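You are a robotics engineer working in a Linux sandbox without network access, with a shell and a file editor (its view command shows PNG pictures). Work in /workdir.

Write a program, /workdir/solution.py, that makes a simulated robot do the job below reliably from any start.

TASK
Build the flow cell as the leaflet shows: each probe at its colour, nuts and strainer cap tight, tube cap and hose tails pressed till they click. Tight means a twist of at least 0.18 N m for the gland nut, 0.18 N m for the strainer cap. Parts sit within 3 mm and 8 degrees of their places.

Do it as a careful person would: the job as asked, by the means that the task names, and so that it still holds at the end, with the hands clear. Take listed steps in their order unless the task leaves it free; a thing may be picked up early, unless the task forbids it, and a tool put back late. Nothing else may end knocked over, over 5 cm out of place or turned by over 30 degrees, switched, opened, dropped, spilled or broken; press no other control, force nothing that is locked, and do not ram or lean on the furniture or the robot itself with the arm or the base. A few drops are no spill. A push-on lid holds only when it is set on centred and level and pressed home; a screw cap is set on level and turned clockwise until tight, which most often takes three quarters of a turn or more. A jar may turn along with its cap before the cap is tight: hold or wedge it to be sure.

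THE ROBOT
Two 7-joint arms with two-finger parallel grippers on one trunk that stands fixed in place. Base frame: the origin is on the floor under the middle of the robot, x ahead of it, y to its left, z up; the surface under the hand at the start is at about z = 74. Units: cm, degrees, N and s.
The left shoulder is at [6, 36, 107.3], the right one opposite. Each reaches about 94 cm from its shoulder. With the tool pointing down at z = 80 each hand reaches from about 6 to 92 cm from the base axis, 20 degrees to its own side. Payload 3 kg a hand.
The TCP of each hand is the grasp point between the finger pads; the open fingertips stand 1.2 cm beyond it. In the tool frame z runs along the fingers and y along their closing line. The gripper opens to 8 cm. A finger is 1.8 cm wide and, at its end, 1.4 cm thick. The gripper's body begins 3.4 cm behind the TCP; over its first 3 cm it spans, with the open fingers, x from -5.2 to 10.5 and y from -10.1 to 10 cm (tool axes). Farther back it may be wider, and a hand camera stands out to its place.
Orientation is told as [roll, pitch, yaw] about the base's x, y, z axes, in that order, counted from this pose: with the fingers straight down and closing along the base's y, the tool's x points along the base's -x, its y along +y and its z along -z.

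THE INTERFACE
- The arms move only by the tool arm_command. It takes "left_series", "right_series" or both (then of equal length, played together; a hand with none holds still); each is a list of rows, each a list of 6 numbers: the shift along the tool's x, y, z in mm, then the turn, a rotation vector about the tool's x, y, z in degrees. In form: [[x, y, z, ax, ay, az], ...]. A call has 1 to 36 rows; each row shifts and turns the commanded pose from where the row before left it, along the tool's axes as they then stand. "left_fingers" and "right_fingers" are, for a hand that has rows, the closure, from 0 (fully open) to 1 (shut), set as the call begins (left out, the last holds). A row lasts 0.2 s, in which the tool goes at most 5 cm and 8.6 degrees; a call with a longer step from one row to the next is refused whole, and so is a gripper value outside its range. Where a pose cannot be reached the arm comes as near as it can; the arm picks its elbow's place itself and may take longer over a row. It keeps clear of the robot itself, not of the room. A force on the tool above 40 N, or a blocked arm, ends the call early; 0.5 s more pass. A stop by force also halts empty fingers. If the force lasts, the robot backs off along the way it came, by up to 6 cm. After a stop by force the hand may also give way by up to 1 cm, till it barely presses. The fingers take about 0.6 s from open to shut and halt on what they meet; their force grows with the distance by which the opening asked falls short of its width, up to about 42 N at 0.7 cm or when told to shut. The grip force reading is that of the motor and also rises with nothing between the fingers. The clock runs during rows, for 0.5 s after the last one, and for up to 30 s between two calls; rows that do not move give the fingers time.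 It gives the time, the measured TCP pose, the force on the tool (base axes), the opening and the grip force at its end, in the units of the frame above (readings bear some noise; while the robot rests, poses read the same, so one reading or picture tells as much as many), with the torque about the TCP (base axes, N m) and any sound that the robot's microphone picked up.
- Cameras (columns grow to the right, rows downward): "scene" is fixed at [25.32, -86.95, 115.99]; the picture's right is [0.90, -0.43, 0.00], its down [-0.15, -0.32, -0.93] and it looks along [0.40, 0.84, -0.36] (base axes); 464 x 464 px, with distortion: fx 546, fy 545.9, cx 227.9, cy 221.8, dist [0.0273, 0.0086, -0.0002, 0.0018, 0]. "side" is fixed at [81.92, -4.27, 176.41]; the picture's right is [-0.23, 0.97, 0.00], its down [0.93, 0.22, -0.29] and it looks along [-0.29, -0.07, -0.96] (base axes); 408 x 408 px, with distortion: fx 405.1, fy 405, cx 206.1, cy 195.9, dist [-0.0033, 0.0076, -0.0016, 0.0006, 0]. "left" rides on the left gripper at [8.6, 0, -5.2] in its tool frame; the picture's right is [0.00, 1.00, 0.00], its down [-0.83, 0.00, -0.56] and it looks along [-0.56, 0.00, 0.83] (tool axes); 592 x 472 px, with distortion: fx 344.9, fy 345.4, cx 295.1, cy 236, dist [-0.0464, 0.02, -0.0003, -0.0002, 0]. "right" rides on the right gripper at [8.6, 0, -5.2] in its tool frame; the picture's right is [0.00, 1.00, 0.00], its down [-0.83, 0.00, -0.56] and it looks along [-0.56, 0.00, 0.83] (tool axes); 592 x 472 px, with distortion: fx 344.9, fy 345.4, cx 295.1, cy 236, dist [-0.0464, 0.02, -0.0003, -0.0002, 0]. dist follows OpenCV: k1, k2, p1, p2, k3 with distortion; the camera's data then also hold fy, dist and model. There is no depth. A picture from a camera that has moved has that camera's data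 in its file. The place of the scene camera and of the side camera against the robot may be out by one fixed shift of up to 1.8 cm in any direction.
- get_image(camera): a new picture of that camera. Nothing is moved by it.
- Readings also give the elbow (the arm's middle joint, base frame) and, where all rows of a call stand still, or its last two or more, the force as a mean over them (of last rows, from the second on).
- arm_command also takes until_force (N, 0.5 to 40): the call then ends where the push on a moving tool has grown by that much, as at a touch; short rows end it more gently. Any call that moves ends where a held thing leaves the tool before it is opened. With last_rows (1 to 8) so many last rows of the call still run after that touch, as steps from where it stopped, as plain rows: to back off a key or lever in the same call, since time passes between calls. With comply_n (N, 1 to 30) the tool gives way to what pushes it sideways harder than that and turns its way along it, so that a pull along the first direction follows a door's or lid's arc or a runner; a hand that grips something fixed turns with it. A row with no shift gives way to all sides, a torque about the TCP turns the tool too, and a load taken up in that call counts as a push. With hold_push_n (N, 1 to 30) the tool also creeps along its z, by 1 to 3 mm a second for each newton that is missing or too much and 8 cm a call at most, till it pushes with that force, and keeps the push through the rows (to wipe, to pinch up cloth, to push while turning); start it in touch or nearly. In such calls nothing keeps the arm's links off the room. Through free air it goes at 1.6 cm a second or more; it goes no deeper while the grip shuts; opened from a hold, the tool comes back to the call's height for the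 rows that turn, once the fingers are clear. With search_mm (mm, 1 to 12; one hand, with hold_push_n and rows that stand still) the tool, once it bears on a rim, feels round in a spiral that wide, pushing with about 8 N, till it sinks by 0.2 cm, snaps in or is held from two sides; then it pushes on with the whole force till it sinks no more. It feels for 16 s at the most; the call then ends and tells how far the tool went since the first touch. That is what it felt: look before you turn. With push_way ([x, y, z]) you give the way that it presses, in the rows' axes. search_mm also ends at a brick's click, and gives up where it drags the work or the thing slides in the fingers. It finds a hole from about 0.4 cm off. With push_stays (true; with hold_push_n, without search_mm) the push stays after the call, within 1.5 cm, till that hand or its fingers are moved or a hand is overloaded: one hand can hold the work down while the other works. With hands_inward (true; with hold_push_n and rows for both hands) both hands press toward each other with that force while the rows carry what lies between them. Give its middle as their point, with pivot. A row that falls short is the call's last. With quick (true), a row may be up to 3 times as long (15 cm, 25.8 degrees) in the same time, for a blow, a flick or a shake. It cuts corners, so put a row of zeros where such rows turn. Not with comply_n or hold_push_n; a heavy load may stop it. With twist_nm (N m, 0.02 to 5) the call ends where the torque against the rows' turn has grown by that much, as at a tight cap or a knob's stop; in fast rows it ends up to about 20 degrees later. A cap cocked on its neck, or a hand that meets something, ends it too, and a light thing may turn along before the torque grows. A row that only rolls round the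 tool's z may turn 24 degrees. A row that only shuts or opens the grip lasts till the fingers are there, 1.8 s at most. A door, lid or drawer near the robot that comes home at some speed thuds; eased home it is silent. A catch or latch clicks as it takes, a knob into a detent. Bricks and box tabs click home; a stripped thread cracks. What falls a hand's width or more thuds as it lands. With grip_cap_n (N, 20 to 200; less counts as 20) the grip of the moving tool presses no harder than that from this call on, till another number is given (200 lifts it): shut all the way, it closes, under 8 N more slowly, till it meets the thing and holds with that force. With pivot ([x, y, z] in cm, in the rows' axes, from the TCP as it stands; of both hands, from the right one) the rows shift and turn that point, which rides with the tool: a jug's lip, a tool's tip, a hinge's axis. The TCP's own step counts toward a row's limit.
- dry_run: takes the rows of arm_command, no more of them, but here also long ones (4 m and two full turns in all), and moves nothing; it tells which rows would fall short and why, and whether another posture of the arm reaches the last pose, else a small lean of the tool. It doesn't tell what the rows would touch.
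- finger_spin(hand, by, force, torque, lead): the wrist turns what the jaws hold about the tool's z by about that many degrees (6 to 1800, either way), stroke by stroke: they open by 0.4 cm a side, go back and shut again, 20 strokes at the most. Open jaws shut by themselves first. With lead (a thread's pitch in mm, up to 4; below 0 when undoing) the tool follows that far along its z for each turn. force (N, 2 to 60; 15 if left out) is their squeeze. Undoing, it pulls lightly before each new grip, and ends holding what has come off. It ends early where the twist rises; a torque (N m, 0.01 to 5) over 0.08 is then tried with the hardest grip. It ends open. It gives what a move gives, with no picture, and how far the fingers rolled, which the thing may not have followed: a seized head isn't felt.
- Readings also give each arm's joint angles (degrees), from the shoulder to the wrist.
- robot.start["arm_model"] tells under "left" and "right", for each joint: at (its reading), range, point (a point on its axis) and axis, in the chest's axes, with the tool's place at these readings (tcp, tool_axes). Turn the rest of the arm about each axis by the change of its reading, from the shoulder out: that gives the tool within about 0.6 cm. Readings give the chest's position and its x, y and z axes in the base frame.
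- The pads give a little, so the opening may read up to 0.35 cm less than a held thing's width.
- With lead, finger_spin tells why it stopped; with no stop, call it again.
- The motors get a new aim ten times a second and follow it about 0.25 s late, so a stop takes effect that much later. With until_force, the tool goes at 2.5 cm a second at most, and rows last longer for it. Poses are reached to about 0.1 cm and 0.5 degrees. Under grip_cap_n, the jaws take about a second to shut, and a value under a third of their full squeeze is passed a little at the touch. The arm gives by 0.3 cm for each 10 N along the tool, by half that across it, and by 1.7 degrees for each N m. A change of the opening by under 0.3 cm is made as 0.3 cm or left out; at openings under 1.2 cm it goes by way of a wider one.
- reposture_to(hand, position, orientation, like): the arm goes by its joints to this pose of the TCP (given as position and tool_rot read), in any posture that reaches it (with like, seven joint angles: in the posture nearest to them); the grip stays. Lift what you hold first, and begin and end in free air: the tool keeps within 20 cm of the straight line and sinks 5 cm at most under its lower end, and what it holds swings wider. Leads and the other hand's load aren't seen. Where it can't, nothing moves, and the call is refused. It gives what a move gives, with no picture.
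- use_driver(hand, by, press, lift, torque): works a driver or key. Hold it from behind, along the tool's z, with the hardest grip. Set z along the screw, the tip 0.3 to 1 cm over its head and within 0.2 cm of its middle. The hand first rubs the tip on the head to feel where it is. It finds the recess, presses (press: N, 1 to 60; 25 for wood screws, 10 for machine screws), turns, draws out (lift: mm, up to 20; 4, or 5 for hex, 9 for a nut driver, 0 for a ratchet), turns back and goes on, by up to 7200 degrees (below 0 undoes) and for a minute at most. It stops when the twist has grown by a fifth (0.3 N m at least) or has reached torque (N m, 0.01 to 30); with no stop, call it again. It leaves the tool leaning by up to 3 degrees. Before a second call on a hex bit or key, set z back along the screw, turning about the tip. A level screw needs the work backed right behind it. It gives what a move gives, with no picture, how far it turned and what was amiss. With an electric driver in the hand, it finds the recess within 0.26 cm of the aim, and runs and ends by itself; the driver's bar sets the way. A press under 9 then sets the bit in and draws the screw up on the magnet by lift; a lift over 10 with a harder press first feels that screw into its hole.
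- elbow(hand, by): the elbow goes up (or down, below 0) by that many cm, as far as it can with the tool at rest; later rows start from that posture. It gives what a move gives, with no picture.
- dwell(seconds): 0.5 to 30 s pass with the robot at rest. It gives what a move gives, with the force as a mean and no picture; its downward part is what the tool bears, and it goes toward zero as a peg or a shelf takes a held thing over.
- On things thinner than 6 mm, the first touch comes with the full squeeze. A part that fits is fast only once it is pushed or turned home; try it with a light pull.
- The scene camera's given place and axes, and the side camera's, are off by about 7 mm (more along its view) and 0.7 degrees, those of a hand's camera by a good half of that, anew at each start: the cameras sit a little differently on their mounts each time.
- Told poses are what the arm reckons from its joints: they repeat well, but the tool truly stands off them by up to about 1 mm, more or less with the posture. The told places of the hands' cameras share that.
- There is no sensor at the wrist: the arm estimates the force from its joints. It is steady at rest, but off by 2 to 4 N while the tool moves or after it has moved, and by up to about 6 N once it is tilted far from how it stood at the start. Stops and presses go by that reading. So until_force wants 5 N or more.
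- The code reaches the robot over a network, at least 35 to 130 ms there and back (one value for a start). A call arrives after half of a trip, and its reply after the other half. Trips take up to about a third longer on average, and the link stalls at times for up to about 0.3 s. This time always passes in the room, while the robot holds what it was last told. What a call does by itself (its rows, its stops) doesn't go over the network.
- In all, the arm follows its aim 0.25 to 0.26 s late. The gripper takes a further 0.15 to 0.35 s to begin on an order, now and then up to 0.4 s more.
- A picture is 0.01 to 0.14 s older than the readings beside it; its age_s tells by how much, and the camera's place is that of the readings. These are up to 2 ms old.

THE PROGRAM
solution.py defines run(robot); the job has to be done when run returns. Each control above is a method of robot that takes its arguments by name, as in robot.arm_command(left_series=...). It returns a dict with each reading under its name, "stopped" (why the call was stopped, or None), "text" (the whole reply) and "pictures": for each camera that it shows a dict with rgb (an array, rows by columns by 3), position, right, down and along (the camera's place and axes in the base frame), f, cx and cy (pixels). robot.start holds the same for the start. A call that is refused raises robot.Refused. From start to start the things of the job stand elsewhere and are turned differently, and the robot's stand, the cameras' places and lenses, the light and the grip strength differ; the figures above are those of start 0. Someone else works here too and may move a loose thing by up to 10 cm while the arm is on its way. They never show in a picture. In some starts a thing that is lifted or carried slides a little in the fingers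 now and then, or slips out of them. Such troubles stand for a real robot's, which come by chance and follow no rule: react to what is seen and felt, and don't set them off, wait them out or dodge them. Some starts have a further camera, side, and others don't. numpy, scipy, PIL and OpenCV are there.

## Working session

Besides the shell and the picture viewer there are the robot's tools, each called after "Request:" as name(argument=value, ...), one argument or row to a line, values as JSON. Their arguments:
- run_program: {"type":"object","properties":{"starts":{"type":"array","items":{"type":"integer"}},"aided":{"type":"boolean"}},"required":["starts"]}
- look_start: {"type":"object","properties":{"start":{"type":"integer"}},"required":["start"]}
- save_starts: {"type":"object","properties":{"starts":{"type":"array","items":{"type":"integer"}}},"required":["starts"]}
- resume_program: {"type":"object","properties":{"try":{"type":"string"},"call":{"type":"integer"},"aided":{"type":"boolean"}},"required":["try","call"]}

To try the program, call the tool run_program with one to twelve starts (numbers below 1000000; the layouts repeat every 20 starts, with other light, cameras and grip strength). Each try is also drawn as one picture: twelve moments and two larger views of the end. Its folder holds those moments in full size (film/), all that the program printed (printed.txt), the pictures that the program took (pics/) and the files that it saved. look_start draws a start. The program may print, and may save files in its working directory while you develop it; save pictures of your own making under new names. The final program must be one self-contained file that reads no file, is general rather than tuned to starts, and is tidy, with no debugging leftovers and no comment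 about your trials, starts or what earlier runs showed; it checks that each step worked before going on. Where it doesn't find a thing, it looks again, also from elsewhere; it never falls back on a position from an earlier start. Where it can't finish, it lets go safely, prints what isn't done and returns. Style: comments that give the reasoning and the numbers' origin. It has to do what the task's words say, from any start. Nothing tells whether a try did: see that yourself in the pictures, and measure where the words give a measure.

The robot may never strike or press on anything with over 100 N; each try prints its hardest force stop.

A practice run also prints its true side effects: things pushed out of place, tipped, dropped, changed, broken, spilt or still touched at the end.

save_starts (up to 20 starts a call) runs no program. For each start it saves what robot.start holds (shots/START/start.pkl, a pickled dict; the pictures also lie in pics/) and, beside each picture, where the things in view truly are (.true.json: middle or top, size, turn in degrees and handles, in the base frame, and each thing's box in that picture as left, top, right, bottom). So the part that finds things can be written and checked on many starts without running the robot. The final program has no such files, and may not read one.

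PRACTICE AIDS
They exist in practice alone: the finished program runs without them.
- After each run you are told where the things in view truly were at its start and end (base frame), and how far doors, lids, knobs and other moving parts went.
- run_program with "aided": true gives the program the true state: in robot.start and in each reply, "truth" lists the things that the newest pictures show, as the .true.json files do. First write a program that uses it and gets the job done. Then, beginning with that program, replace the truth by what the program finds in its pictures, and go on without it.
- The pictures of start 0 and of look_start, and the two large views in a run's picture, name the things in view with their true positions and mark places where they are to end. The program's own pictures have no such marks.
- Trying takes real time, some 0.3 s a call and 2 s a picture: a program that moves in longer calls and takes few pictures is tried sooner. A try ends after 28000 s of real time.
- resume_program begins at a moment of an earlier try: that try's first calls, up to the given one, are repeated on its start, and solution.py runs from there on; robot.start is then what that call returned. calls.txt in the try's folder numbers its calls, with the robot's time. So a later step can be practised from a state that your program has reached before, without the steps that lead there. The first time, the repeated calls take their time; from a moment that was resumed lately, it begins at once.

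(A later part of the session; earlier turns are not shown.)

```bash
cd /workdir && wc -l src/*.py
```

```text
   99 src/10_head.py
  304 src/20_view.py
  129 src/30_bench.py
  273 src/40_parts.py
   74 src/45_close.py
  104 src/50_map.py
  275 src/60_arm.py
  302 src/70_plan.py
 1560 total
```

```bash
cd /workdir && cat src/10_head.py src/20_view.py
```

```text
"""Builds the flow cell in the order of its leaflet.

All lengths are cm. A pose is a 4 x 4 matrix. The hand cameras find the things
by fitting outlines of their known shapes to edges in the pictures; a height
map of the bench tells which grasps are free; touch finishes each insertion.
The sizes of the parts, the block and the hand were measured from pictures.
"""
from collections import Counter
from copy import copy
from dataclasses import dataclass, field, replace
from functools import lru_cache
from itertools import groupby, permutations, product

import cv2
import numpy as np
from scipy.spatial.transform import Rotation

TABLE = 74.0
X, Y, Z = np.eye(3)
SIDE = {"left": 1, "right": -1}
FINGERS_DOWN = np.diag([-1.0, 1.0, -1.0])


class Failed(Exception):
    """A step did not work. The message says what was seen or felt; near is where a part may now be."""

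    def __init__(self, message, near=None):
        super().__init__(message)
        self.near = near


# ---------------------------------------------------------------- geometry

def norm(v):
    return float(np.linalg.norm(v))


def unit(v):
    v = np.asarray(v, float)
    return v / np.maximum(np.linalg.norm(v, axis=-1, keepdims=True), 1e-9)


def turn(axis, degrees=1.0):
    return Rotation.from_rotvec(np.multiply(axis, degrees), degrees=True).as_matrix()


def frame(place=(0, 0, 0), axes=np.eye(3)):
    pose = np.eye(4)
    pose[:3, :3], pose[:3, 3] = axes, place
    return pose


def flat(x, y, yaw, z=0.0):
    return frame((x, y, z), turn(Z, yaw))


def shifted(pose, by):
    return frame(pose[:3, 3] + by, pose[:3, :3])


def raised(pose, by):
    return shifted(pose, by * Z)


def inverse(pose):
    return frame(-pose[:3, :3].T @ pose[:3, 3], pose[:3, :3].T)


def moved(pose, points):
    return np.asarray(points, float) @ pose[:3, :3].T + pose[:3, 3]


def along(foot, axis):
    """The pose of a round part: its z runs from the foot up its axis."""
    axis = unit(axis)
    across = unit(np.cross(Z if abs(axis[2]) < 0.7 else Y, axis))
    return frame(foot, np.column_stack([across, np.cross(axis, across), axis]))


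def angle_between(a, b):
    return float(np.degrees(np.arccos(np.clip(unit(a) @ unit(b), -1, 1))))


def bearing(v):
    return float(np.degrees(np.arctan2(v[1], v[0])))


def wrapped(degrees):
    return (degrees + 180) % 360 - 180


def grid(*ranges):
    return np.stack(np.meshgrid(*ranges, indexing="ij"), -1).reshape(-1, len(ranges))


def spaced(low, high, step):
    return np.linspace(low, high, int(round((high - low) / step)) + 1)


# ------------------------------------------------------ pictures and edges

# An edge is looked for in a weighted sum of the channels, its "mark". The colours' weights
# add up to zero, so they are blind to shadows and to grey things.
MARKS = {
    "light": np.ones(3) / 3, "dark": -np.ones(3) / 3, "either": np.ones(3) / 3,
    "orange": unit((0.79, -0.22, -0.57)), "red": unit((0.82, -0.41, -0.41)),
    "yellow": unit((0.55, 0.25, -0.80)), "brass": unit((0.63, 0.13, -0.76)),
    "green": unit((-0.62, 0.77, -0.15)), "blue": unit((-0.62, -0.15, 0.77)),
    "purple": unit((-0.09, -0.66, 0.75)), "cyan": unit((-0.78, 0.18, 0.60)),
}
# An edge that may be either lighter or darker is found by chance more often.
WORTH = {"either": 0.4}
# The usual strength of each colour, as a share of the brightness.
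SATURATION = {"orange": 0.95, "red": 1.0, "yellow": 0.84, "brass": 0.66, "green": 0.54,
              "blue": 0.8, "purple": 0.5, "cyan": 0.12}
# The hand camera in the tool frame, as told; Arm.mount holds the true place.
TOLD_MOUNT = frame((8.656, 0, -5.237), np.array(
    [[0, 1, 0], [-0.82694, 0, -0.56230], [-0.56230, 0, 0.82694]]).T)
# Corners of a finger in the tool frame; y counts from the pad's face.
FINGER_HULL = np.array([(x, y, z) for x in (-1.0, 1.0) for y, z in (
    (0.0, 1.1), (1.45, 1.1), (0.0, -0.9), (1.2, -3.4), (3.0, -3.4))])


class View:
    """One picture of a hand camera, with the lens and the colour cast taken out."""

    def __init__(self, picture, mount, gap, offset=0.0):
        self.focal = np.array([picture["f"], picture["fy"]], np.float32)
        self.centre = np.array([picture["cx"], picture["cy"]], np.float32)
        lens = np.array([[picture["f"], 0, picture["cx"]],
                         [0, picture["fy"], picture["cy"]], [0, 0, 1]])
        self.size = picture["rgb"].shape[1::-1]
        maps = cv2.initUndistortRectifyMap(
            lens, np.array(picture["dist"]), None, lens, self.size, cv2.CV_32FC1)
        rgb = cv2.remap(picture["rgb"].astype(np.float32), *maps, cv2.INTER_CUBIC,
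                        borderMode=cv2.BORDER_REPLICATE)
        # Most of any picture is grey bench, so its median colour is the cast.
        coarse = cv2.resize(rgb, None, fx=0.125, fy=0.125, interpolation=cv2.INTER_AREA) + 1
        coarse = coarse[coarse.mean(2) >= np.median(coarse.mean(2))]
        self.rgb = rgb / np.median(coarse / coarse.mean(1, keepdims=True), axis=0)
        self.soft = cv2.GaussianBlur(self.rgb, (0, 0), 0.7)
        self.light = cv2.GaussianBlur(self.rgb.mean(2), (0, 0), 3)
        self.grain = np.diff(self.soft[::7], axis=1).reshape(-1, 3)
        axes = np.column_stack([picture["right"], picture["down"], picture["along"]])
        told = frame(np.add(picture["position"], offset), Rotation.from_matrix(axes).as_matrix())
        self.tool, self.gap, self.slopes = told @ inverse(TOLD_MOUNT), gap, {}
        self.set_mount(mount)

    def set_mount(self, mount):
        self.mount, self.pose = mount, self.tool @ mount
        self.eye, self.to_camera = self.pose[:3, 3], inverse(self.pose)
        self.scale = 0.85 * self.focal[0] / max(self.eye[2] - TABLE, 10)   # pixels a cm, roughly
        self.free = np.zeros(self.size[::-1], np.uint8)
        self.free[4:-4, 4:-4] = 1
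        for side in (1, -1):
            finger = (FINGER_HULL + Y * self.gap / 2) * (1, side, 1)
            self.paint(self.free, moved(self.tool, finger), 0)
        self.slopes.clear()

    def lens(self, in_camera):
        return in_camera[..., :2] / np.maximum(in_camera[..., 2:], 0.5) * self.focal + self.centre

    def project(self, points):
        return self.lens(moved(self.to_camera, points))

    def paint(self, image, corners, value):
        """Fills the picture of a convex body, as far as it is before the camera."""
        hull = cv2.convexHull(np.clip(self.project(corners), -2e4, 2e4).astype(np.int32))
        cv2.fillConvexPoly(image, hull, value)

    def without(self, parts):
        """The same picture with these parts masked."""
        view = copy(self)
        view.free, view.slopes = self.free.copy(), {}
        for part in parts:
            self.paint(view.free, part.skin(None, 0.12), 0)
        return view

    def at_height(self, pixel, z):
        ray = self.pose[:3, :3] @ np.append((pixel - self.centre) / self.focal, 1)
        return self.eye + ray * (z - self.eye[2]) / min(ray[2], -0.05)

    @staticmethod
    def sample(image, pixels, how=cv2.INTER_LINEAR):
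        flat_pixels = np.float32(pixels).reshape(-1, pixels.shape[-2], 2)
        values = cv2.remap(image, flat_pixels, None, how)
        return values.reshape(pixels.shape[:-1] + image.shape[2:])

    def sees(self, points):
        return self.sample(self.free, self.project(points), cv2.INTER_NEAREST) > 0

    def colour(self, points):
        """The median colour at those of the points that are in view, or None."""
        points = points[self.sees(points)]
        if len(points) < 3:
            return None
        return np.median(self.sample(self.soft, self.project(points)), axis=0)

    def faint(self, mark, light):
        """The slope (levels a pixel) from which an edge counts: above shading and grain."""
        return 0.03 * SATURATION.get(mark, 1) * light + 1.5 * np.median(abs(self.grain @ MARKS[mark]))

    def slope(self, mark, blur):
        """The mark's gradient, squashed so that every clear edge has length 1, and the mask."""
        if (mark, blur) not in self.slopes:
            image = cv2.GaussianBlur(self.rgb @ np.float32(MARKS[mark]), (0, 0), blur)
            slope = np.dstack(np.gradient(image)[::-1])
            size = np.sqrt((slope ** 2).sum(2) + self.faint(mark, self.light) ** 2)
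            self.slopes[mark, blur] = np.float32(np.dstack([slope * (self.free / size)[..., None], self.free]))
        return self.slopes[mark, blur]

    def nearest_edges(self, pixels, normals, mark, span):
        """Offset along each normal to the best edge within span pixels, and its clearness."""
        steps = np.arange(-span - 1, span + 1.01, 0.5)
        line = pixels[:, None] + steps[:, None] * normals[:, None]
        aside = (normals[:, ::-1] * (1, -1))[:, None]
        profile = sum(self.sample(self.soft, line + k * aside) for k in (-1, 0, 1)) @ MARKS[mark] / 3
        rise, steps = profile[:, 2:] - profile[:, :-2], steps[1:-1]
        if mark == "either":
            rise = abs(rise)
        before, here, after = rise[:, :-2], rise[:, 1:-1], rise[:, 2:]
        faint = self.faint(mark, self.sample(self.light, pixels))[:, None] + 0.01
        clear = np.where((here > before) & (here >= after) & (here > 0),
                         here ** 2 / (here ** 2 + faint ** 2), 0)
        pick = np.arange(len(pixels)), np.argmax(
            clear * np.sqrt(abs(here)) * np.exp(-0.5 * (steps[1:-1] / span) ** 2), axis=1)
        bend = np.minimum(before[pick] - 2 * here[pick] + after[pick], -1e-6)
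        offset = steps[1:-1][pick[1]] + np.clip(0.25 * (before - after)[pick] / bend, -0.5, 0.5)
        return offset, clear[pick]


# An outline is a function of the eye's place in a thing's own frame. It gives a list of
# (mark, points, normals); each normal stands on the plane through the eye and the edge
# and points to the side where the mark is higher.

def edge_normals(eye, points, tangents, brighter):
    normals = unit(np.cross(tangents, points - eye))
    return normals * np.where((normals * brighter).sum(1) < 0, -1, 1)[:, None]


def straight(start, end, brighter, step=0.5):
    """Points, tangents and bright sides along a line, short of its corners."""
    start, end = np.array(start, float), np.array(end, float)
    count = max(2, int(norm(end - start) / step))
    points = start + (np.arange(count) + 1)[:, None] / (count + 1) * (end - start)
    return points, np.tile(end - start, (count, 1)), np.tile(np.array(brighter, float), (count, 1))


def rectangle(centre, half_x, half_y, inside, step=0.5):
    """The sides of a level rectangle; inside is 1 for a bright one and -1 for a dark one."""
    sides = []
    for out, run in ((half_x * X, half_y * Y), (half_y * Y, half_x * X)):
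        sides += [straight(centre + k * out - run, centre + k * out + run, -k * inside * out, step)
                  for k in (1, -1)]
    return sides


def ring(centre, radius, inside, step=0.25):
    angles = np.linspace(0, 2 * np.pi, max(12, int(2 * np.pi * radius / step)), endpoint=False)
    out = np.column_stack([np.cos(angles), np.sin(angles), 0 * angles])
    return centre + radius * out, np.cross(Z, out), -inside * out


def joined(pieces):
    return tuple(np.vstack(part) for part in zip(*pieces))


def box_entry(eye, points, low, high):
    """How far toward each point (1 = there) the sight line enters the box; inf if never."""
    way = np.where(abs(points - eye) < 1e-9, 1e-9, points - eye)
    a, b = (np.array(low) - eye) / way, (np.array(high) - eye) / way
    entry, leave = np.minimum(a, b).max(1), np.maximum(a, b).min(1)
    return np.where(entry < leave, entry, np.inf)


def drum_entry(eye, points, low, high, radius):
    """The same for a cylinder round the z axis."""
    way = np.where(abs(points - eye) < 1e-9, 1e-9, points - eye)
    square = (way[:, :2] ** 2).sum(1)
    middle = -(way[:, :2] @ eye[:2]) / square
    half = middle ** 2 - (eye[:2] @ eye[:2] - radius ** 2) / square
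    root = np.sqrt(np.maximum(half, 0))
    a, b = (low - eye[2]) / way[:, 2], (high - eye[2]) / way[:, 2]
    entry = np.maximum(middle - root, np.minimum(a, b))
    leave = np.minimum(middle + root, np.maximum(a, b))
    return np.where((entry < leave) & (leave > 0), entry, np.inf)


def traced(outline, in_camera):
    """An outline as the camera has it: (mark, points, normals in the picture)."""
    return [(mark, points, unit((normals @ in_camera[:3, :3].T)[:, :2]))
            for mark, points, normals in outline(inverse(in_camera)[:3, 3]) if len(points)]


def sweep(views, outline, pose, shifts, blur):
    """Edge agreement of a thing at each of the shifts from its pose; blur is in cm."""
    score = np.zeros(len(shifts))
    for view in views:
        in_camera = view.to_camera @ pose
        width = np.clip(round(2 * blur * view.focal[0] / norm(view.eye - (*pose[:2, 3], max(pose[2, 3], TABLE)))) / 2, 1.5, 5)
        steps = np.float32(shifts @ view.pose[:3, :3])[:, None]
        for mark, points, normals in traced(outline, in_camera):
            pixels = view.lens(np.float32(moved(in_camera, points)) + steps)
            slope = view.sample(view.slope(mark, width), pixels, cv2.INTER_NEAREST)
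            agree = np.einsum("ijk,jk->ij", slope[..., :2], np.float32(normals))
            # A point in view that finds no edge counts against the place.
            agree = abs(agree) - 0.15 * slope[..., 2] if mark == "either" else agree
            score += WORTH.get(mark, 1.0) * (agree - 0.2 * slope[..., 2]).sum(1)
    return score


@dataclass
class Fit:
    values: np.ndarray
    found: float      # edge points that lie on an edge of the picture
    seen: float       # edge points that should

    @property
    def share(self):
        return self.found / max(self.seen, 1)

    @property
    def evidence(self):
        """Found points speak for a pose, missing ones against it."""
        return self.found - 0.4 * self.seen


def fit_edges(sights, start, leeway, spans):
    """Gauss-Newton fit of outlines to edges, searching less widely in each round.

    A sight is (view, outline, pose in the camera as a function of the values, masked);
    leeway is how far each value is expected to be from its start. Two more unknowns take
    up the pixels by which blur makes bright areas grow and coloured ones shrink.
    """
    count = len(start)
    start, leeway = np.append(start, (0.0, -0.3)), np.append(leeway, (0.2, 0.2))
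    values = start.copy()
    for span in spans:
        slopes, offsets, clears, worths = [], [], [], []
        for view, outline, pose_of, masked in sights:
            poses = [pose_of(values[:count] + nudge) for nudge in (0, *1e-3 * np.eye(count))]
            for mark, points, normals in traced(outline, poses[0]):
                pixels = view.lens(np.array([moved(pose, points) for pose in poses]))
                keep = view.sample(view.free, pixels[0], cv2.INTER_NEAREST) >= masked
                if not keep.any():
                    continue
                pixels, normals = pixels[:, keep], normals[keep]
                grow = np.array({"light": (1, 0), "dark": (-1, 0), "either": (0, 0)}.get(mark, (0, 1)))
                offset, clear = view.nearest_edges(
                    pixels[0] - (grow @ values[count:]) * normals, normals, mark, span)
                slope = ((pixels[1:] - pixels[0]) * normals).sum(2).T / 1e-3
                slopes.append(np.column_stack([slope, np.tile(-grow, (len(slope), 1))]))
                offsets.append(offset)
                clears.append(clear)
                worths.append(np.full(len(clear), WORTH.get(mark, 1.0)))
        if not slopes:
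            return Fit(values[:count], 0, 0)
        slope, offset, worth = np.vstack(slopes), np.hstack(offsets), np.hstack(worths)
        clear = worth * np.hstack(clears)
        step, scatter = 0 * values, max(0.5, span / 4)
        for _ in range(5):
            # Cauchy weights; neighbouring points err alike, so four count as one.
            weight = clear / (scatter ** 2 + (offset - slope @ step) ** 2) / 4
            step = np.linalg.solve(slope.T * weight @ slope + np.diag(leeway ** -2.0),
                                   slope.T @ (weight * offset) + (start - values) / leeway ** 2)
        values += step
    return Fit(values[:count], float(clear @ np.exp(-0.5 * (offset - slope @ step) ** 2)), worth.sum())


def fit_pose(views, outline, pose_of, start, leeway, spans):
    """Fits a thing whose pose in the base frame is a function of the values."""
    return fit_edges([(view, outline, lambda v, c=view.to_camera: c @ pose_of(v), True)
                      for view in views], start, leeway, spans)


def peaks(scores, places, count, apart):
    """Indices of the best scores whose places lie apart."""
    scores, picked = np.array(scores), []
    while len(picked) < count and np.isfinite(scores.max()):
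        picked.append(scores.argmax())
        scores[np.linalg.norm(places - places[picked[-1]], axis=1) < apart] = -np.inf
    return picked


def search_bench(views, outline, xs, ys, yaws):
    """The fit (x, y, yaw) of an outline somewhere within these bounds.

    A coarse pass over the whole range gives a few likely places; each is then tried finely.
    """
    def likely(xs, ys, yaws, blur, count):
        middle = np.array([np.mean(xs), np.mean(ys), 0])
        places = grid(xs, ys, [0])
        scores = np.array([sweep(views, outline, flat(*middle[:2], yaw), places - middle, blur)
                           for yaw in yaws])
        return [(*places[k, :2], yaws[scores[:, k].argmax()]) for k in peaks(scores.max(0), places, count, 2)]

    near = spaced(-1.8, 1.8, 0.15)
    fine = [likely(x + near, y + near, yaw + spaced(-3, 3, 1), 0.14, 1)[0]
            for x, y, yaw in likely(spaced(*xs, 0.6), spaced(*ys, 0.6), spaced(*yaws, 3), 0.33, 6)]
    return max((fit_pose(views, outline, lambda v: flat(*v), place, (0.5, 0.5, 2), (4, 3, 2))
                for place in fine), key=lambda fit: fit.evidence)
```

```bash
cd /workdir && cat src/30_bench.py src/40_parts.py
```

```text
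# ------------------------------------------------- block, trays and leaflet

# The block's frame: x runs toward the OUT end, z is the base frame's.
PLATE = np.array([14.48, 5.98, 75.48])
BAR = (-14.1, -1.4, PLATE[2]), (14.1, 3.4, 78.5)
# Middle of each opening's rim, its bore's radius and its outer radius.
PORTS = {
    "strainer": ((-12, 1, 79.6), 0.95, 1.35), "sight": ((12, 1, 78.78), 1.05, 1.35),
    0: ((-6, 1, 79.8), 0.89, 1.25), 1: ((0, 1, 79.8), 0.89, 1.25), 2: ((6, 1, 79.8), 0.89, 1.25),
    "in": ((-12, -4, 77.2), 0.53, 0.98), "out": ((12, -4, 77.2), 0.53, 0.98),
}
LABELS = [np.array([x, -0.855, 78.5]) for x in (-6, 0, 6)]


@lru_cache(None)
def block_edges(step):
    """Edges of the block, and for each the way in which its face falls off, if any."""
    bar = joined(rectangle(np.array([0, 1, 78.5]), 14.1, 2.4, 1, step))
    plate = joined(rectangle(PLATE[2] * Z, *PLATE[:2], -1, step))
    marks = [side for label in LABELS for side in rectangle(label, 1.795, 0.445, -1, step)]
    for x in (-8.8, 8.8):
        marks += rectangle(np.array([x, -4, PLATE[2]]), 1.205, 0.555, 1, step)
    marks = joined(marks + [ring(centre, bore, -1, step / 2) for centre, bore, _ in PORTS.values()])
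    return (*joined([bar, plate, marks]), np.vstack([-bar[2], plate[2], 0 * marks[2]]))


def block_outline(eye, step=0.5):
    points, tangents, brighter, falls = block_edges(step)
    # An edge above a wall that faces the eye has too little contrast.
    keep = ((eye - points) * falls).sum(1) <= 0
    keep &= box_entry(eye, points, *BAR) > 0.995
    for (x, y, top), _, outer in PORTS.values():
        keep &= drum_entry(eye - (x, y, 0), points - (x, y, 0), TABLE, top, outer) > 0.995
    return [("light", points[keep], edge_normals(eye, points, tangents, brighter)[keep])]


def find_block(views):
    """(x, y, yaw) of the block, anywhere on the bench between the trays."""
    return search_bench(views, lambda eye: block_outline(eye, 1.5), (46, 78), (-26, 26), (-180, 177))


def label_colours(views, block):
    """The colour of the label at each of the three probe ports."""
    names = ("blue", "yellow", "red")
    votes = np.zeros((3, 3))
    for view in views:
        for port, label in enumerate(LABELS):
            colour = view.colour(moved(block, label + grid(spaced(-1.6, 1.6, 0.2), (-0.3, 0.3), [0])))
            if colour is not None:
                votes[port] += [MARKS[name] @ colour / colour.mean() for name in names]
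    order = max(permutations(range(3)), key=lambda order: votes[range(3), order].sum())
    return [names[k] for k in order]


def pad_outline(eye, gap):
    """The borders of the black finger pads, in the tool frame."""
    pieces = []
    for side in (1, -1):
        inner, face, heel = (side * (gap / 2 + y) for y in (0.2, 0.94, 0.8))
        pieces += [straight((0.92, face, -0.55), (0.92, face, 0.87), side * Y, 0.1),
                   straight((0.92, inner, 0.92), (0.92, face, 0.92), Z, 0.1),
                   straight((-0.65, heel, -0.65), (0.82, heel, -0.65), side * Y, 0.1),
                   straight((-0.75, inner, -0.65), (-0.75, heel, -0.65), -X, 0.1)]
    points, tangents, brighter = joined(pieces)
    return [("light", points, edge_normals(eye, points, tangents, brighter))]


def calibrate(views, block):
    """The camera's true mount, and the fit of the block (x, y, yaw, z) that goes with it.

    Seen from several sides the block fixes the mount's tilt and its place across the tool;
    the finger pads tie the camera to the very fingers that will hold the parts. The mount
    is off by millimetres, which is up to 25 pixels at the pads: hence the wide first rounds.
    """
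    def mount(v):
        return TOLD_MOUNT @ frame(v[4:7], turn(v[7:10]))

    blocks = [(view, block_outline, lambda v, t=view.tool: inverse(t @ mount(v)) @ flat(*v[:4]), True)
              for view in views]
    pads = [(view, lambda eye, gap=view.gap: pad_outline(eye, gap), lambda v: inverse(mount(v)), False)
            for view in views]
    leeway = [2, 2, 3, 0.1, 0.5, 0.5, 0.5, 0.7, 0.7, 0.7]
    fit = fit_edges(blocks, [*block, 0, 0, 0, 0, 0, 0, 0], leeway, (14, 12, 10, 8, 6, 4, 3))
    fit = fit_edges(blocks + pads, fit.values, leeway, (12, 9, 6, 4, 3, 2, 2))
    return mount(fit.values), fit


# A tray's frame lies in its middle; holders are (x, y, top, bore, outer radius).
TRAY = np.array([10.25, 11.75, 75.1])
TRAY_FLOOR = 74.5
HOLDERS = {
    "left": [(6.6, y, 76.4, 0.7, 1.0) for y in (-7, 0, 7)],
    "right": [(6.6, 0, 76.0, 1.08, 1.35), (-6.6, 7, 75.5, 0.55, 0.85),
              (-6.6, 0, 75.5, 0.55, 0.85), (-6.6, -7, 74.9, 0.63, 0.9)],
}


def tray_outline(eye, side):
    """The dark tray against the table: the foot of its near walls, the rim of its far ones."""
    points, tangents, brighter = joined(rectangle(0 * Z, *TRAY[:2], -1, 1.0))
    points[:, 2] = np.where(((eye - points) * brighter).sum(1) > 0, TABLE + 0.2, TRAY[2] - 0.1)
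    rings = [ring((x, y, top), bore, -1) for x, y, top, bore, _ in HOLDERS[side] if x < 0]
    points, tangents, brighter = joined([(points, tangents, brighter), *rings])
    return [("light", points, edge_normals(eye, points, tangents, brighter))]


def find_tray(views, side):
    return search_bench(views, lambda eye: tray_outline(eye, side), (48, 76),
                        sorted(SIDE[side] * np.array([10, 55])), (-30, 30))


# The leaflet leans back; its frame lies in the middle of its lower edge, x away from the robot.
LEAFLET_HALF = 21.0
LEAFLET_UP = 29.7 * np.array([np.cos(np.radians(60)), 0, np.sin(np.radians(60))])
LEAFLET = np.array([(0, k * LEAFLET_HALF, TABLE + 0.55) + up * LEAFLET_UP for k in (1, -1) for up in (0, 1)])


def leaflet_outline(eye):
    left, left_top, right, right_top = LEAFLET
    points, tangents, brighter = joined([
        straight(left, right, LEAFLET_UP, 1.0), straight(left, left_top, -Y, 1.0),
        straight(right, right_top, Y, 1.0)])
    return [("light", points, edge_normals(eye, points, tangents, brighter))]


def find_leaflet(views):
    return search_bench(views, leaflet_outline, (70, 94), (-26, 26), (-24, 24))


# ------------------------------------------------------------------- parts

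@dataclass(frozen=True)
class Kind:
    """A round part. Heights count from its foot, which is the end that goes in first."""
    name: str
    mark: str
    drums: tuple          # (from, to, radius, mark) of each cylinder that it is made of
    bores: tuple          # radii of the openings in its foot and its top
    tips: float           # how far down it the fingertips may go, so that it can still be seated
    across: float = 0.0   # where it is held crosswise, so that the other hand can take its top
    alike: bool = False   # whether its ends are alike

    @property
    def length(self):
        return max(drum[1] for drum in self.drums)

    @property
    def radius(self):
        return max(drum[2] for drum in self.drums)

    @property
    def stubby(self):
        """Stubby parts stand safely on either end."""
        return self.length < 3.5 * self.radius

    def outline(self, eye):
        """Its silhouette, and the opening that faces the eye."""
        groups = {}
        for low, high, radius, mark in self.drums:
            pieces = [ring(height * Z, radius, 1, 0.2) for height in (low, high)]
            aside = np.degrees(np.arccos(min(1, radius / max(norm(eye[:2]), 1e-6))))
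            for out in (turn(Z, bearing(eye) + aside)[:, 0], turn(Z, bearing(eye) - aside)[:, 0]):
                pieces.append(straight(radius * out + low * Z, radius * out + high * Z, -out, 0.2))
            groups.setdefault(mark, []).extend(pieces)
        outline = []
        for mark, pieces in groups.items():
            points, tangents, inward = joined(pieces)
            normals = edge_normals(eye, points, tangents, inward)
            # On the silhouette, the mark is seen just to one side of the point and not to the other.
            own = np.array([drum[3] == mark for drum in self.drums] + [False])
            sides = [own[self.first_drum(eye, points + k * 0.03 * normals)] for k in (1, -1)]
            keep = sides[0] != sides[1]
            if mark:
                outline.append((mark, points[keep], (normals * np.where(sides[0], 1, -1)[:, None])[keep]))
        for height, bore, out in zip((0, self.length), self.bores, (-Z, Z)):
            if bore and angle_between(eye - height * Z, out) < 72:
                points, tangents, brighter = ring(height * Z, bore, -1, 0.2)
                outline.append(("light", points, edge_normals(eye, points, tangents, brighter)))
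        return outline

    def first_drum(self, eye, points):
        """Which drum the sight line through each point meets first; -1 for none."""
        entries = np.array([drum_entry(eye, points, *drum[:3]) for drum in self.drums])
        return np.where(np.isfinite(entries.min(0)), entries.argmin(0), -1)

    def skin(self, mark=None, swell=0.0, step=0.3):
        """Points all over it, or over the drums with this mark."""
        return np.vstack([ring(height * Z, radius + swell, 1, step)[0]
                          for low, high, radius, drum_mark in self.drums if mark in (None, drum_mark)
                          for height in spaced(low - swell, high + swell, step)])


def probe(colour):
    """A black shaft with a steel band, then a flange and a body in its colour, then a steel plug."""
    shaft = (0, 0.2, 0.42, "dark"), (0.2, 0.45, 0.6, "dark"), (0.45, 0.95, 0.6, ""), (0.95, 4.3, 0.6, "dark")
    head = (4.3, 4.55, 1.0, colour), (4.55, 8.2, 0.75, colour), (8.2, 8.9, 0.5, "")
    return Kind(colour + " probe", colour, shaft + head, (0, 0), 5.8, 3.0)


SEAL = Kind("seal", "orange", ((0, 1.6, 0.85, "orange"),), (0.66, 0.66), 0.77, alike=True)
PROBES = {colour: probe(colour) for colour in ("blue", "yellow", "red")}
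NUT = Kind("nut", "dark", ((0, 2.6, 1.6, "dark"),), (1.3, 0.82), 1.45)
SCREEN = Kind("screen", "either", ((0, 5.4, 0.9, "either"),), (0.73, 0.73), 4.0, 2.3, alike=True)
CAP = Kind("strainer cap", "green", ((0, 3.07, 1.7, "green"), (3.07, 3.2, 1.57, "green")), (1.42, 0), 2.1)
TUBE = Kind("sight tube", "cyan",
            ((0, 0.15, 0.85, "either"), (0.15, 2.6, 1.0, "either"), (2.6, 9.6, 1.0, "cyan")), (0, 0), 7.3, 4.8)
FLOAT = Kind("float", "purple", ((0, 1.8, 0.45, "purple"), (0.12, 1.68, 0.55, "purple")), (0, 0), 0.85, alike=True)
LID = Kind("tube cap", "light", ((0, 1.38, 1.35, "light"), (1.38, 1.5, 1.23, "light")), (1.03, 0), 0.35)
TAIL = Kind("hose tail", "brass",
            ((0, 1.15, 0.5, "brass"), (1.15, 2.3, 0.9, "brass"), (2.3, 4.4, 0.45, "brass")), (0, 0), 2.6, 1.45)
DELICATE = (SEAL, SCREEN, FLOAT)     # gripped with the least force
KINDS = (*PROBES.values(), SEAL, CAP, FLOAT, TAIL, TUBE, NUT, LID, SCREEN)


@dataclass(eq=False)
class Part:
    kind: Kind
    pose: np.ndarray
    fit: Fit = None
    sunk: float = -1.0    # below this height on it, it is hidden inside a port

    @property
    def axis(self):
        return self.pose[:3, 2]

    def at(self, height):
        return self.pose[:3, 3] + height * self.axis

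    @property
    def middle(self):
        return self.at(self.kind.length / 2)

    @property
    def upright(self):
        return self.axis[2] > 0.9

    @property
    def lying(self):
        return abs(self.axis[2]) < 0.9

    def skin(self, *args):
        points = self.kind.skin(*args)
        return moved(self.pose, points[points[:, 2] > self.sunk])

    def outline(self, eye):
        return [(mark, points[points[:, 2] > self.sunk], normals[points[:, 2] > self.sunk])
                for mark, points, normals in self.kind.outline(eye)]

    def placed(self, pose, fit=None):
        return Part(self.kind, pose, fit, self.sunk)

    def carried(self, by):
        return self.placed(by @ self.pose, self.fit)

    def reversed(self):
        return self.placed(along(self.at(self.kind.length), -self.axis), self.fit)


def refit(views, part, leeway, spans, pivot=None):
    """The part fitted anew; leeway is for shifts (base axes) and tilts about a height on it."""
    pivot = part.kind.length / 2 if pivot is None else pivot
    level = along(part.at(pivot), part.axis)

    def pose_of(v):
        return shifted(level, v[:3]) @ frame(axes=turn((v[3], v[4], 0))) @ frame(-pivot * Z)

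    fit = fit_pose(views, part.outline, pose_of, np.zeros(5), leeway, spans)
    return part.placed(pose_of(fit.values), fit)


def looks_right(view, part):
    """Whether the part's own colour shows where it should; None if that is out of view."""
    kind = part.kind
    own, around = part.skin(kind.mark, -0.2), [ring(part.middle, kind.radius + 1.5, 1)[0]]
    low, high = (0, 0.75) if kind is NUT else (1.05, 9)
    # The screen is as grey as the bench: upright it shows a black bore, lying a bright ridge.
    if kind is SCREEN and part.lying:
        own = np.array([part.at(height) for height in spaced(0.8, 4.6, 0.2)])
        aside = 0.85 * unit(np.cross(part.axis, part.middle - view.eye))
        around, low = [own + aside, own - aside], 1.12
    elif kind is SCREEN:
        own, low, high = ring(part.middle + kind.length / 2 * Z, 0.35, 1)[0], 0, 0.55
    own, *around = (view.colour(points) for points in (own, *around))
    if own is None or any(colour is None for colour in around):
        return None
    tint = own / (own.mean() + 3) - own.mean() / (own.mean() + 3)
    if kind.mark in SATURATION:
        nearest = max(SATURATION, key=lambda mark: MARKS[mark] @ tint)
        return nearest == kind.mark and 0.5 < norm(tint) / SATURATION[kind.mark] < 2
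    return (norm(tint) < (0.09 if low else 0.25)
            and all(low < own.mean() / colour.mean() < high for colour in around))


def plausible(views, part):
    votes = [vote for vote in (looks_right(view, part) for view in views) if vote is not None]
    return part.fit.share > 0.42 and sum(votes) >= max(1, len(votes) / 2)


def rest_axes(kind):
    """The ways in which a part can rest: upright, upside down, or lying in any direction."""
    headings = np.arange(0, 180 if kind.alike and kind.stubby else 360, 20 if kind.stubby else 10)
    return [Z, *[-Z] * (kind.stubby and not kind.alike), *(turn(Z, h)[:, 0] for h in headings)]


def best_rest(views, kind, floor_at, middle_for, reach, axes):
    """The resting pose that best explains the pictures; middle_for(axis) says where to try."""
    shifts = grid(spaced(-reach, reach, 0.15), spaced(-reach, reach, 0.15), [0])
    tried = []
    for axis in axes:
        pose = along(middle_for(axis) - kind.length / 2 * axis, axis)
        scores = sweep(views, kind.outline, pose, shifts, 0.11)
        tried.append((scores.max(), Part(kind, shifted(pose, shifts[scores.argmax()]))))
    tried.sort(key=lambda pair: -pair[0])
    lying = [part for _, part in tried if part.lying]
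    # The best lying pose is also tried end for end: the two differ only in small features.
    reverse = [part for part in lying if part.axis @ lying[0].axis < -0.7]
    fitted = []
    for part in [part for _, part in tried if not part.lying] + lying[:2] + reverse[:1]:
        for _ in range(2):
            lowest = part.middle[2] - (kind.radius if part.lying else kind.length / 2)
            part = Part(kind, raised(part.pose, floor_at(part.middle) - lowest))
            part = refit(views, part, (0.3, 0.3, 0.25, 9, 9) if part.lying else (0.3, 0.3, 0.1, 1, 1), (5, 3, 2))
        fitted.append(part)
    return max((part for part in fitted if plausible(views, part)),
               key=lambda part: part.fit.evidence, default=None)


def telltales(view, kind):
    """Masks of what could belong to such a part, each with the height on it of the patch's middle."""
    scale = view.scale
    smooth = cv2.GaussianBlur(view.rgb, (0, 0), 2.2 if kind is TUBE else 1.1)
    light = smooth.mean(2)

    def opened(image, width):
        disc = cv2.getStructuringElement(cv2.MORPH_ELLIPSE, (max(2, int(width * scale)),) * 2)
        return cv2.morphologyEx(np.float32(image), cv2.MORPH_OPEN, disc)

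    if kind.mark in SATURATION:
        amount = smooth @ MARKS[kind.mark]
        mask = ((amount > 0.5 * SATURATION[kind.mark] * (light + 6))
                & (amount > 0.96 * np.linalg.norm(smooth - light[..., None], axis=2)))
        heights = [height for drum in kind.drums if drum[3] == kind.mark for height in drum[:2]]
        return [(opened(mask, 0.6 if kind is TUBE else 0.2), (min(heights) + max(heights)) / 2)]
    # Grey parts are told by their contrast to the median over some 10 cm round them.
    small = np.clip(cv2.resize(light, None, fx=0.25, fy=0.25), 0, 255).astype(np.uint8)
    ground = cv2.resize(cv2.medianBlur(small, int(scale * 1.3) * 2 + 1), view.size)
    if kind is SCREEN:
        return [(opened(light < 0.5 * ground, 0.5), kind.length),
                (opened(light > 1.2 * opened(light, 1.8), 0.5), kind.length / 2)]
    mask = opened(light < 0.7 * ground, 1.5) if kind is NUT else opened(light > 1.1 * ground, 1.0)
    return [(mask, kind.length / 2)]


def patch_middles(view, mask):
    _, _, stats, middles = cv2.connectedComponentsWithStats(np.uint8(mask))
    areas = stats[1:, cv2.CC_STAT_AREA] / view.scale ** 2
    return [middles[1 + k] for k in np.argsort(-areas) if 0.25 < areas[k] < 60]


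def find_parts(views, wanted, bench, known=(), on_block=False):
    """Loose parts other than the known ones; wanted tells how many of each kind there can be."""
    areas = {view: bench.open_area(view, on_block) for view in views}
    found = []

    def explain(part):
        for view, area in areas.items():
            view.paint(area, part.skin(None, 0.15), 0)

    def rest_under(view, pixel, kind, height):
        def middle_for(axis):
            above = {1: height, -1: kind.length - height}.get(round(axis[2]), kind.radius)
            floor = bench.floor_at(view.at_height(pixel, TABLE + 0.3 + above))
            return view.at_height(pixel, floor + above) + (kind.length / 2 - height) * axis

        return best_rest(views, kind, bench.floor_at, middle_for, 1.5, rest_axes(kind))

    for part in known:
        explain(part)
    for kind in (kind for kind in KINDS if wanted.get(kind)):
        candidates = []
        masks = [(view, *telltale) for view in views for telltale in telltales(view, kind)]
        for view, mask, height in sorted(masks, key=lambda entry: -entry[2]):
            if sum(part.fit.share > 0.6 and part.upright for part in candidates) >= wanted[kind]:
                break
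            tried = []
            # Patches are taken anew after each find, so that touching parts come apart.
            while fresh := [pixel for pixel in patch_middles(view, mask * areas[view])
                            if all(norm(pixel - old) > 6 for old in tried)
                            and bench.covers(view.at_height(pixel, TABLE + 1))]:
                tried.append(fresh[0])
                if part := rest_under(view, fresh[0], kind, height):
                    candidates.append(part)
                    explain(part)
        kept = []
        for part in sorted(candidates, key=lambda part: -part.fit.evidence):
            if all(norm(part.middle - other.middle) > 0.7 * (kind.radius + other.kind.radius)
                   for other in (*known, *found, *kept)):
                kept.append(part)
        found += kept[:wanted[kind]]
    return found
```

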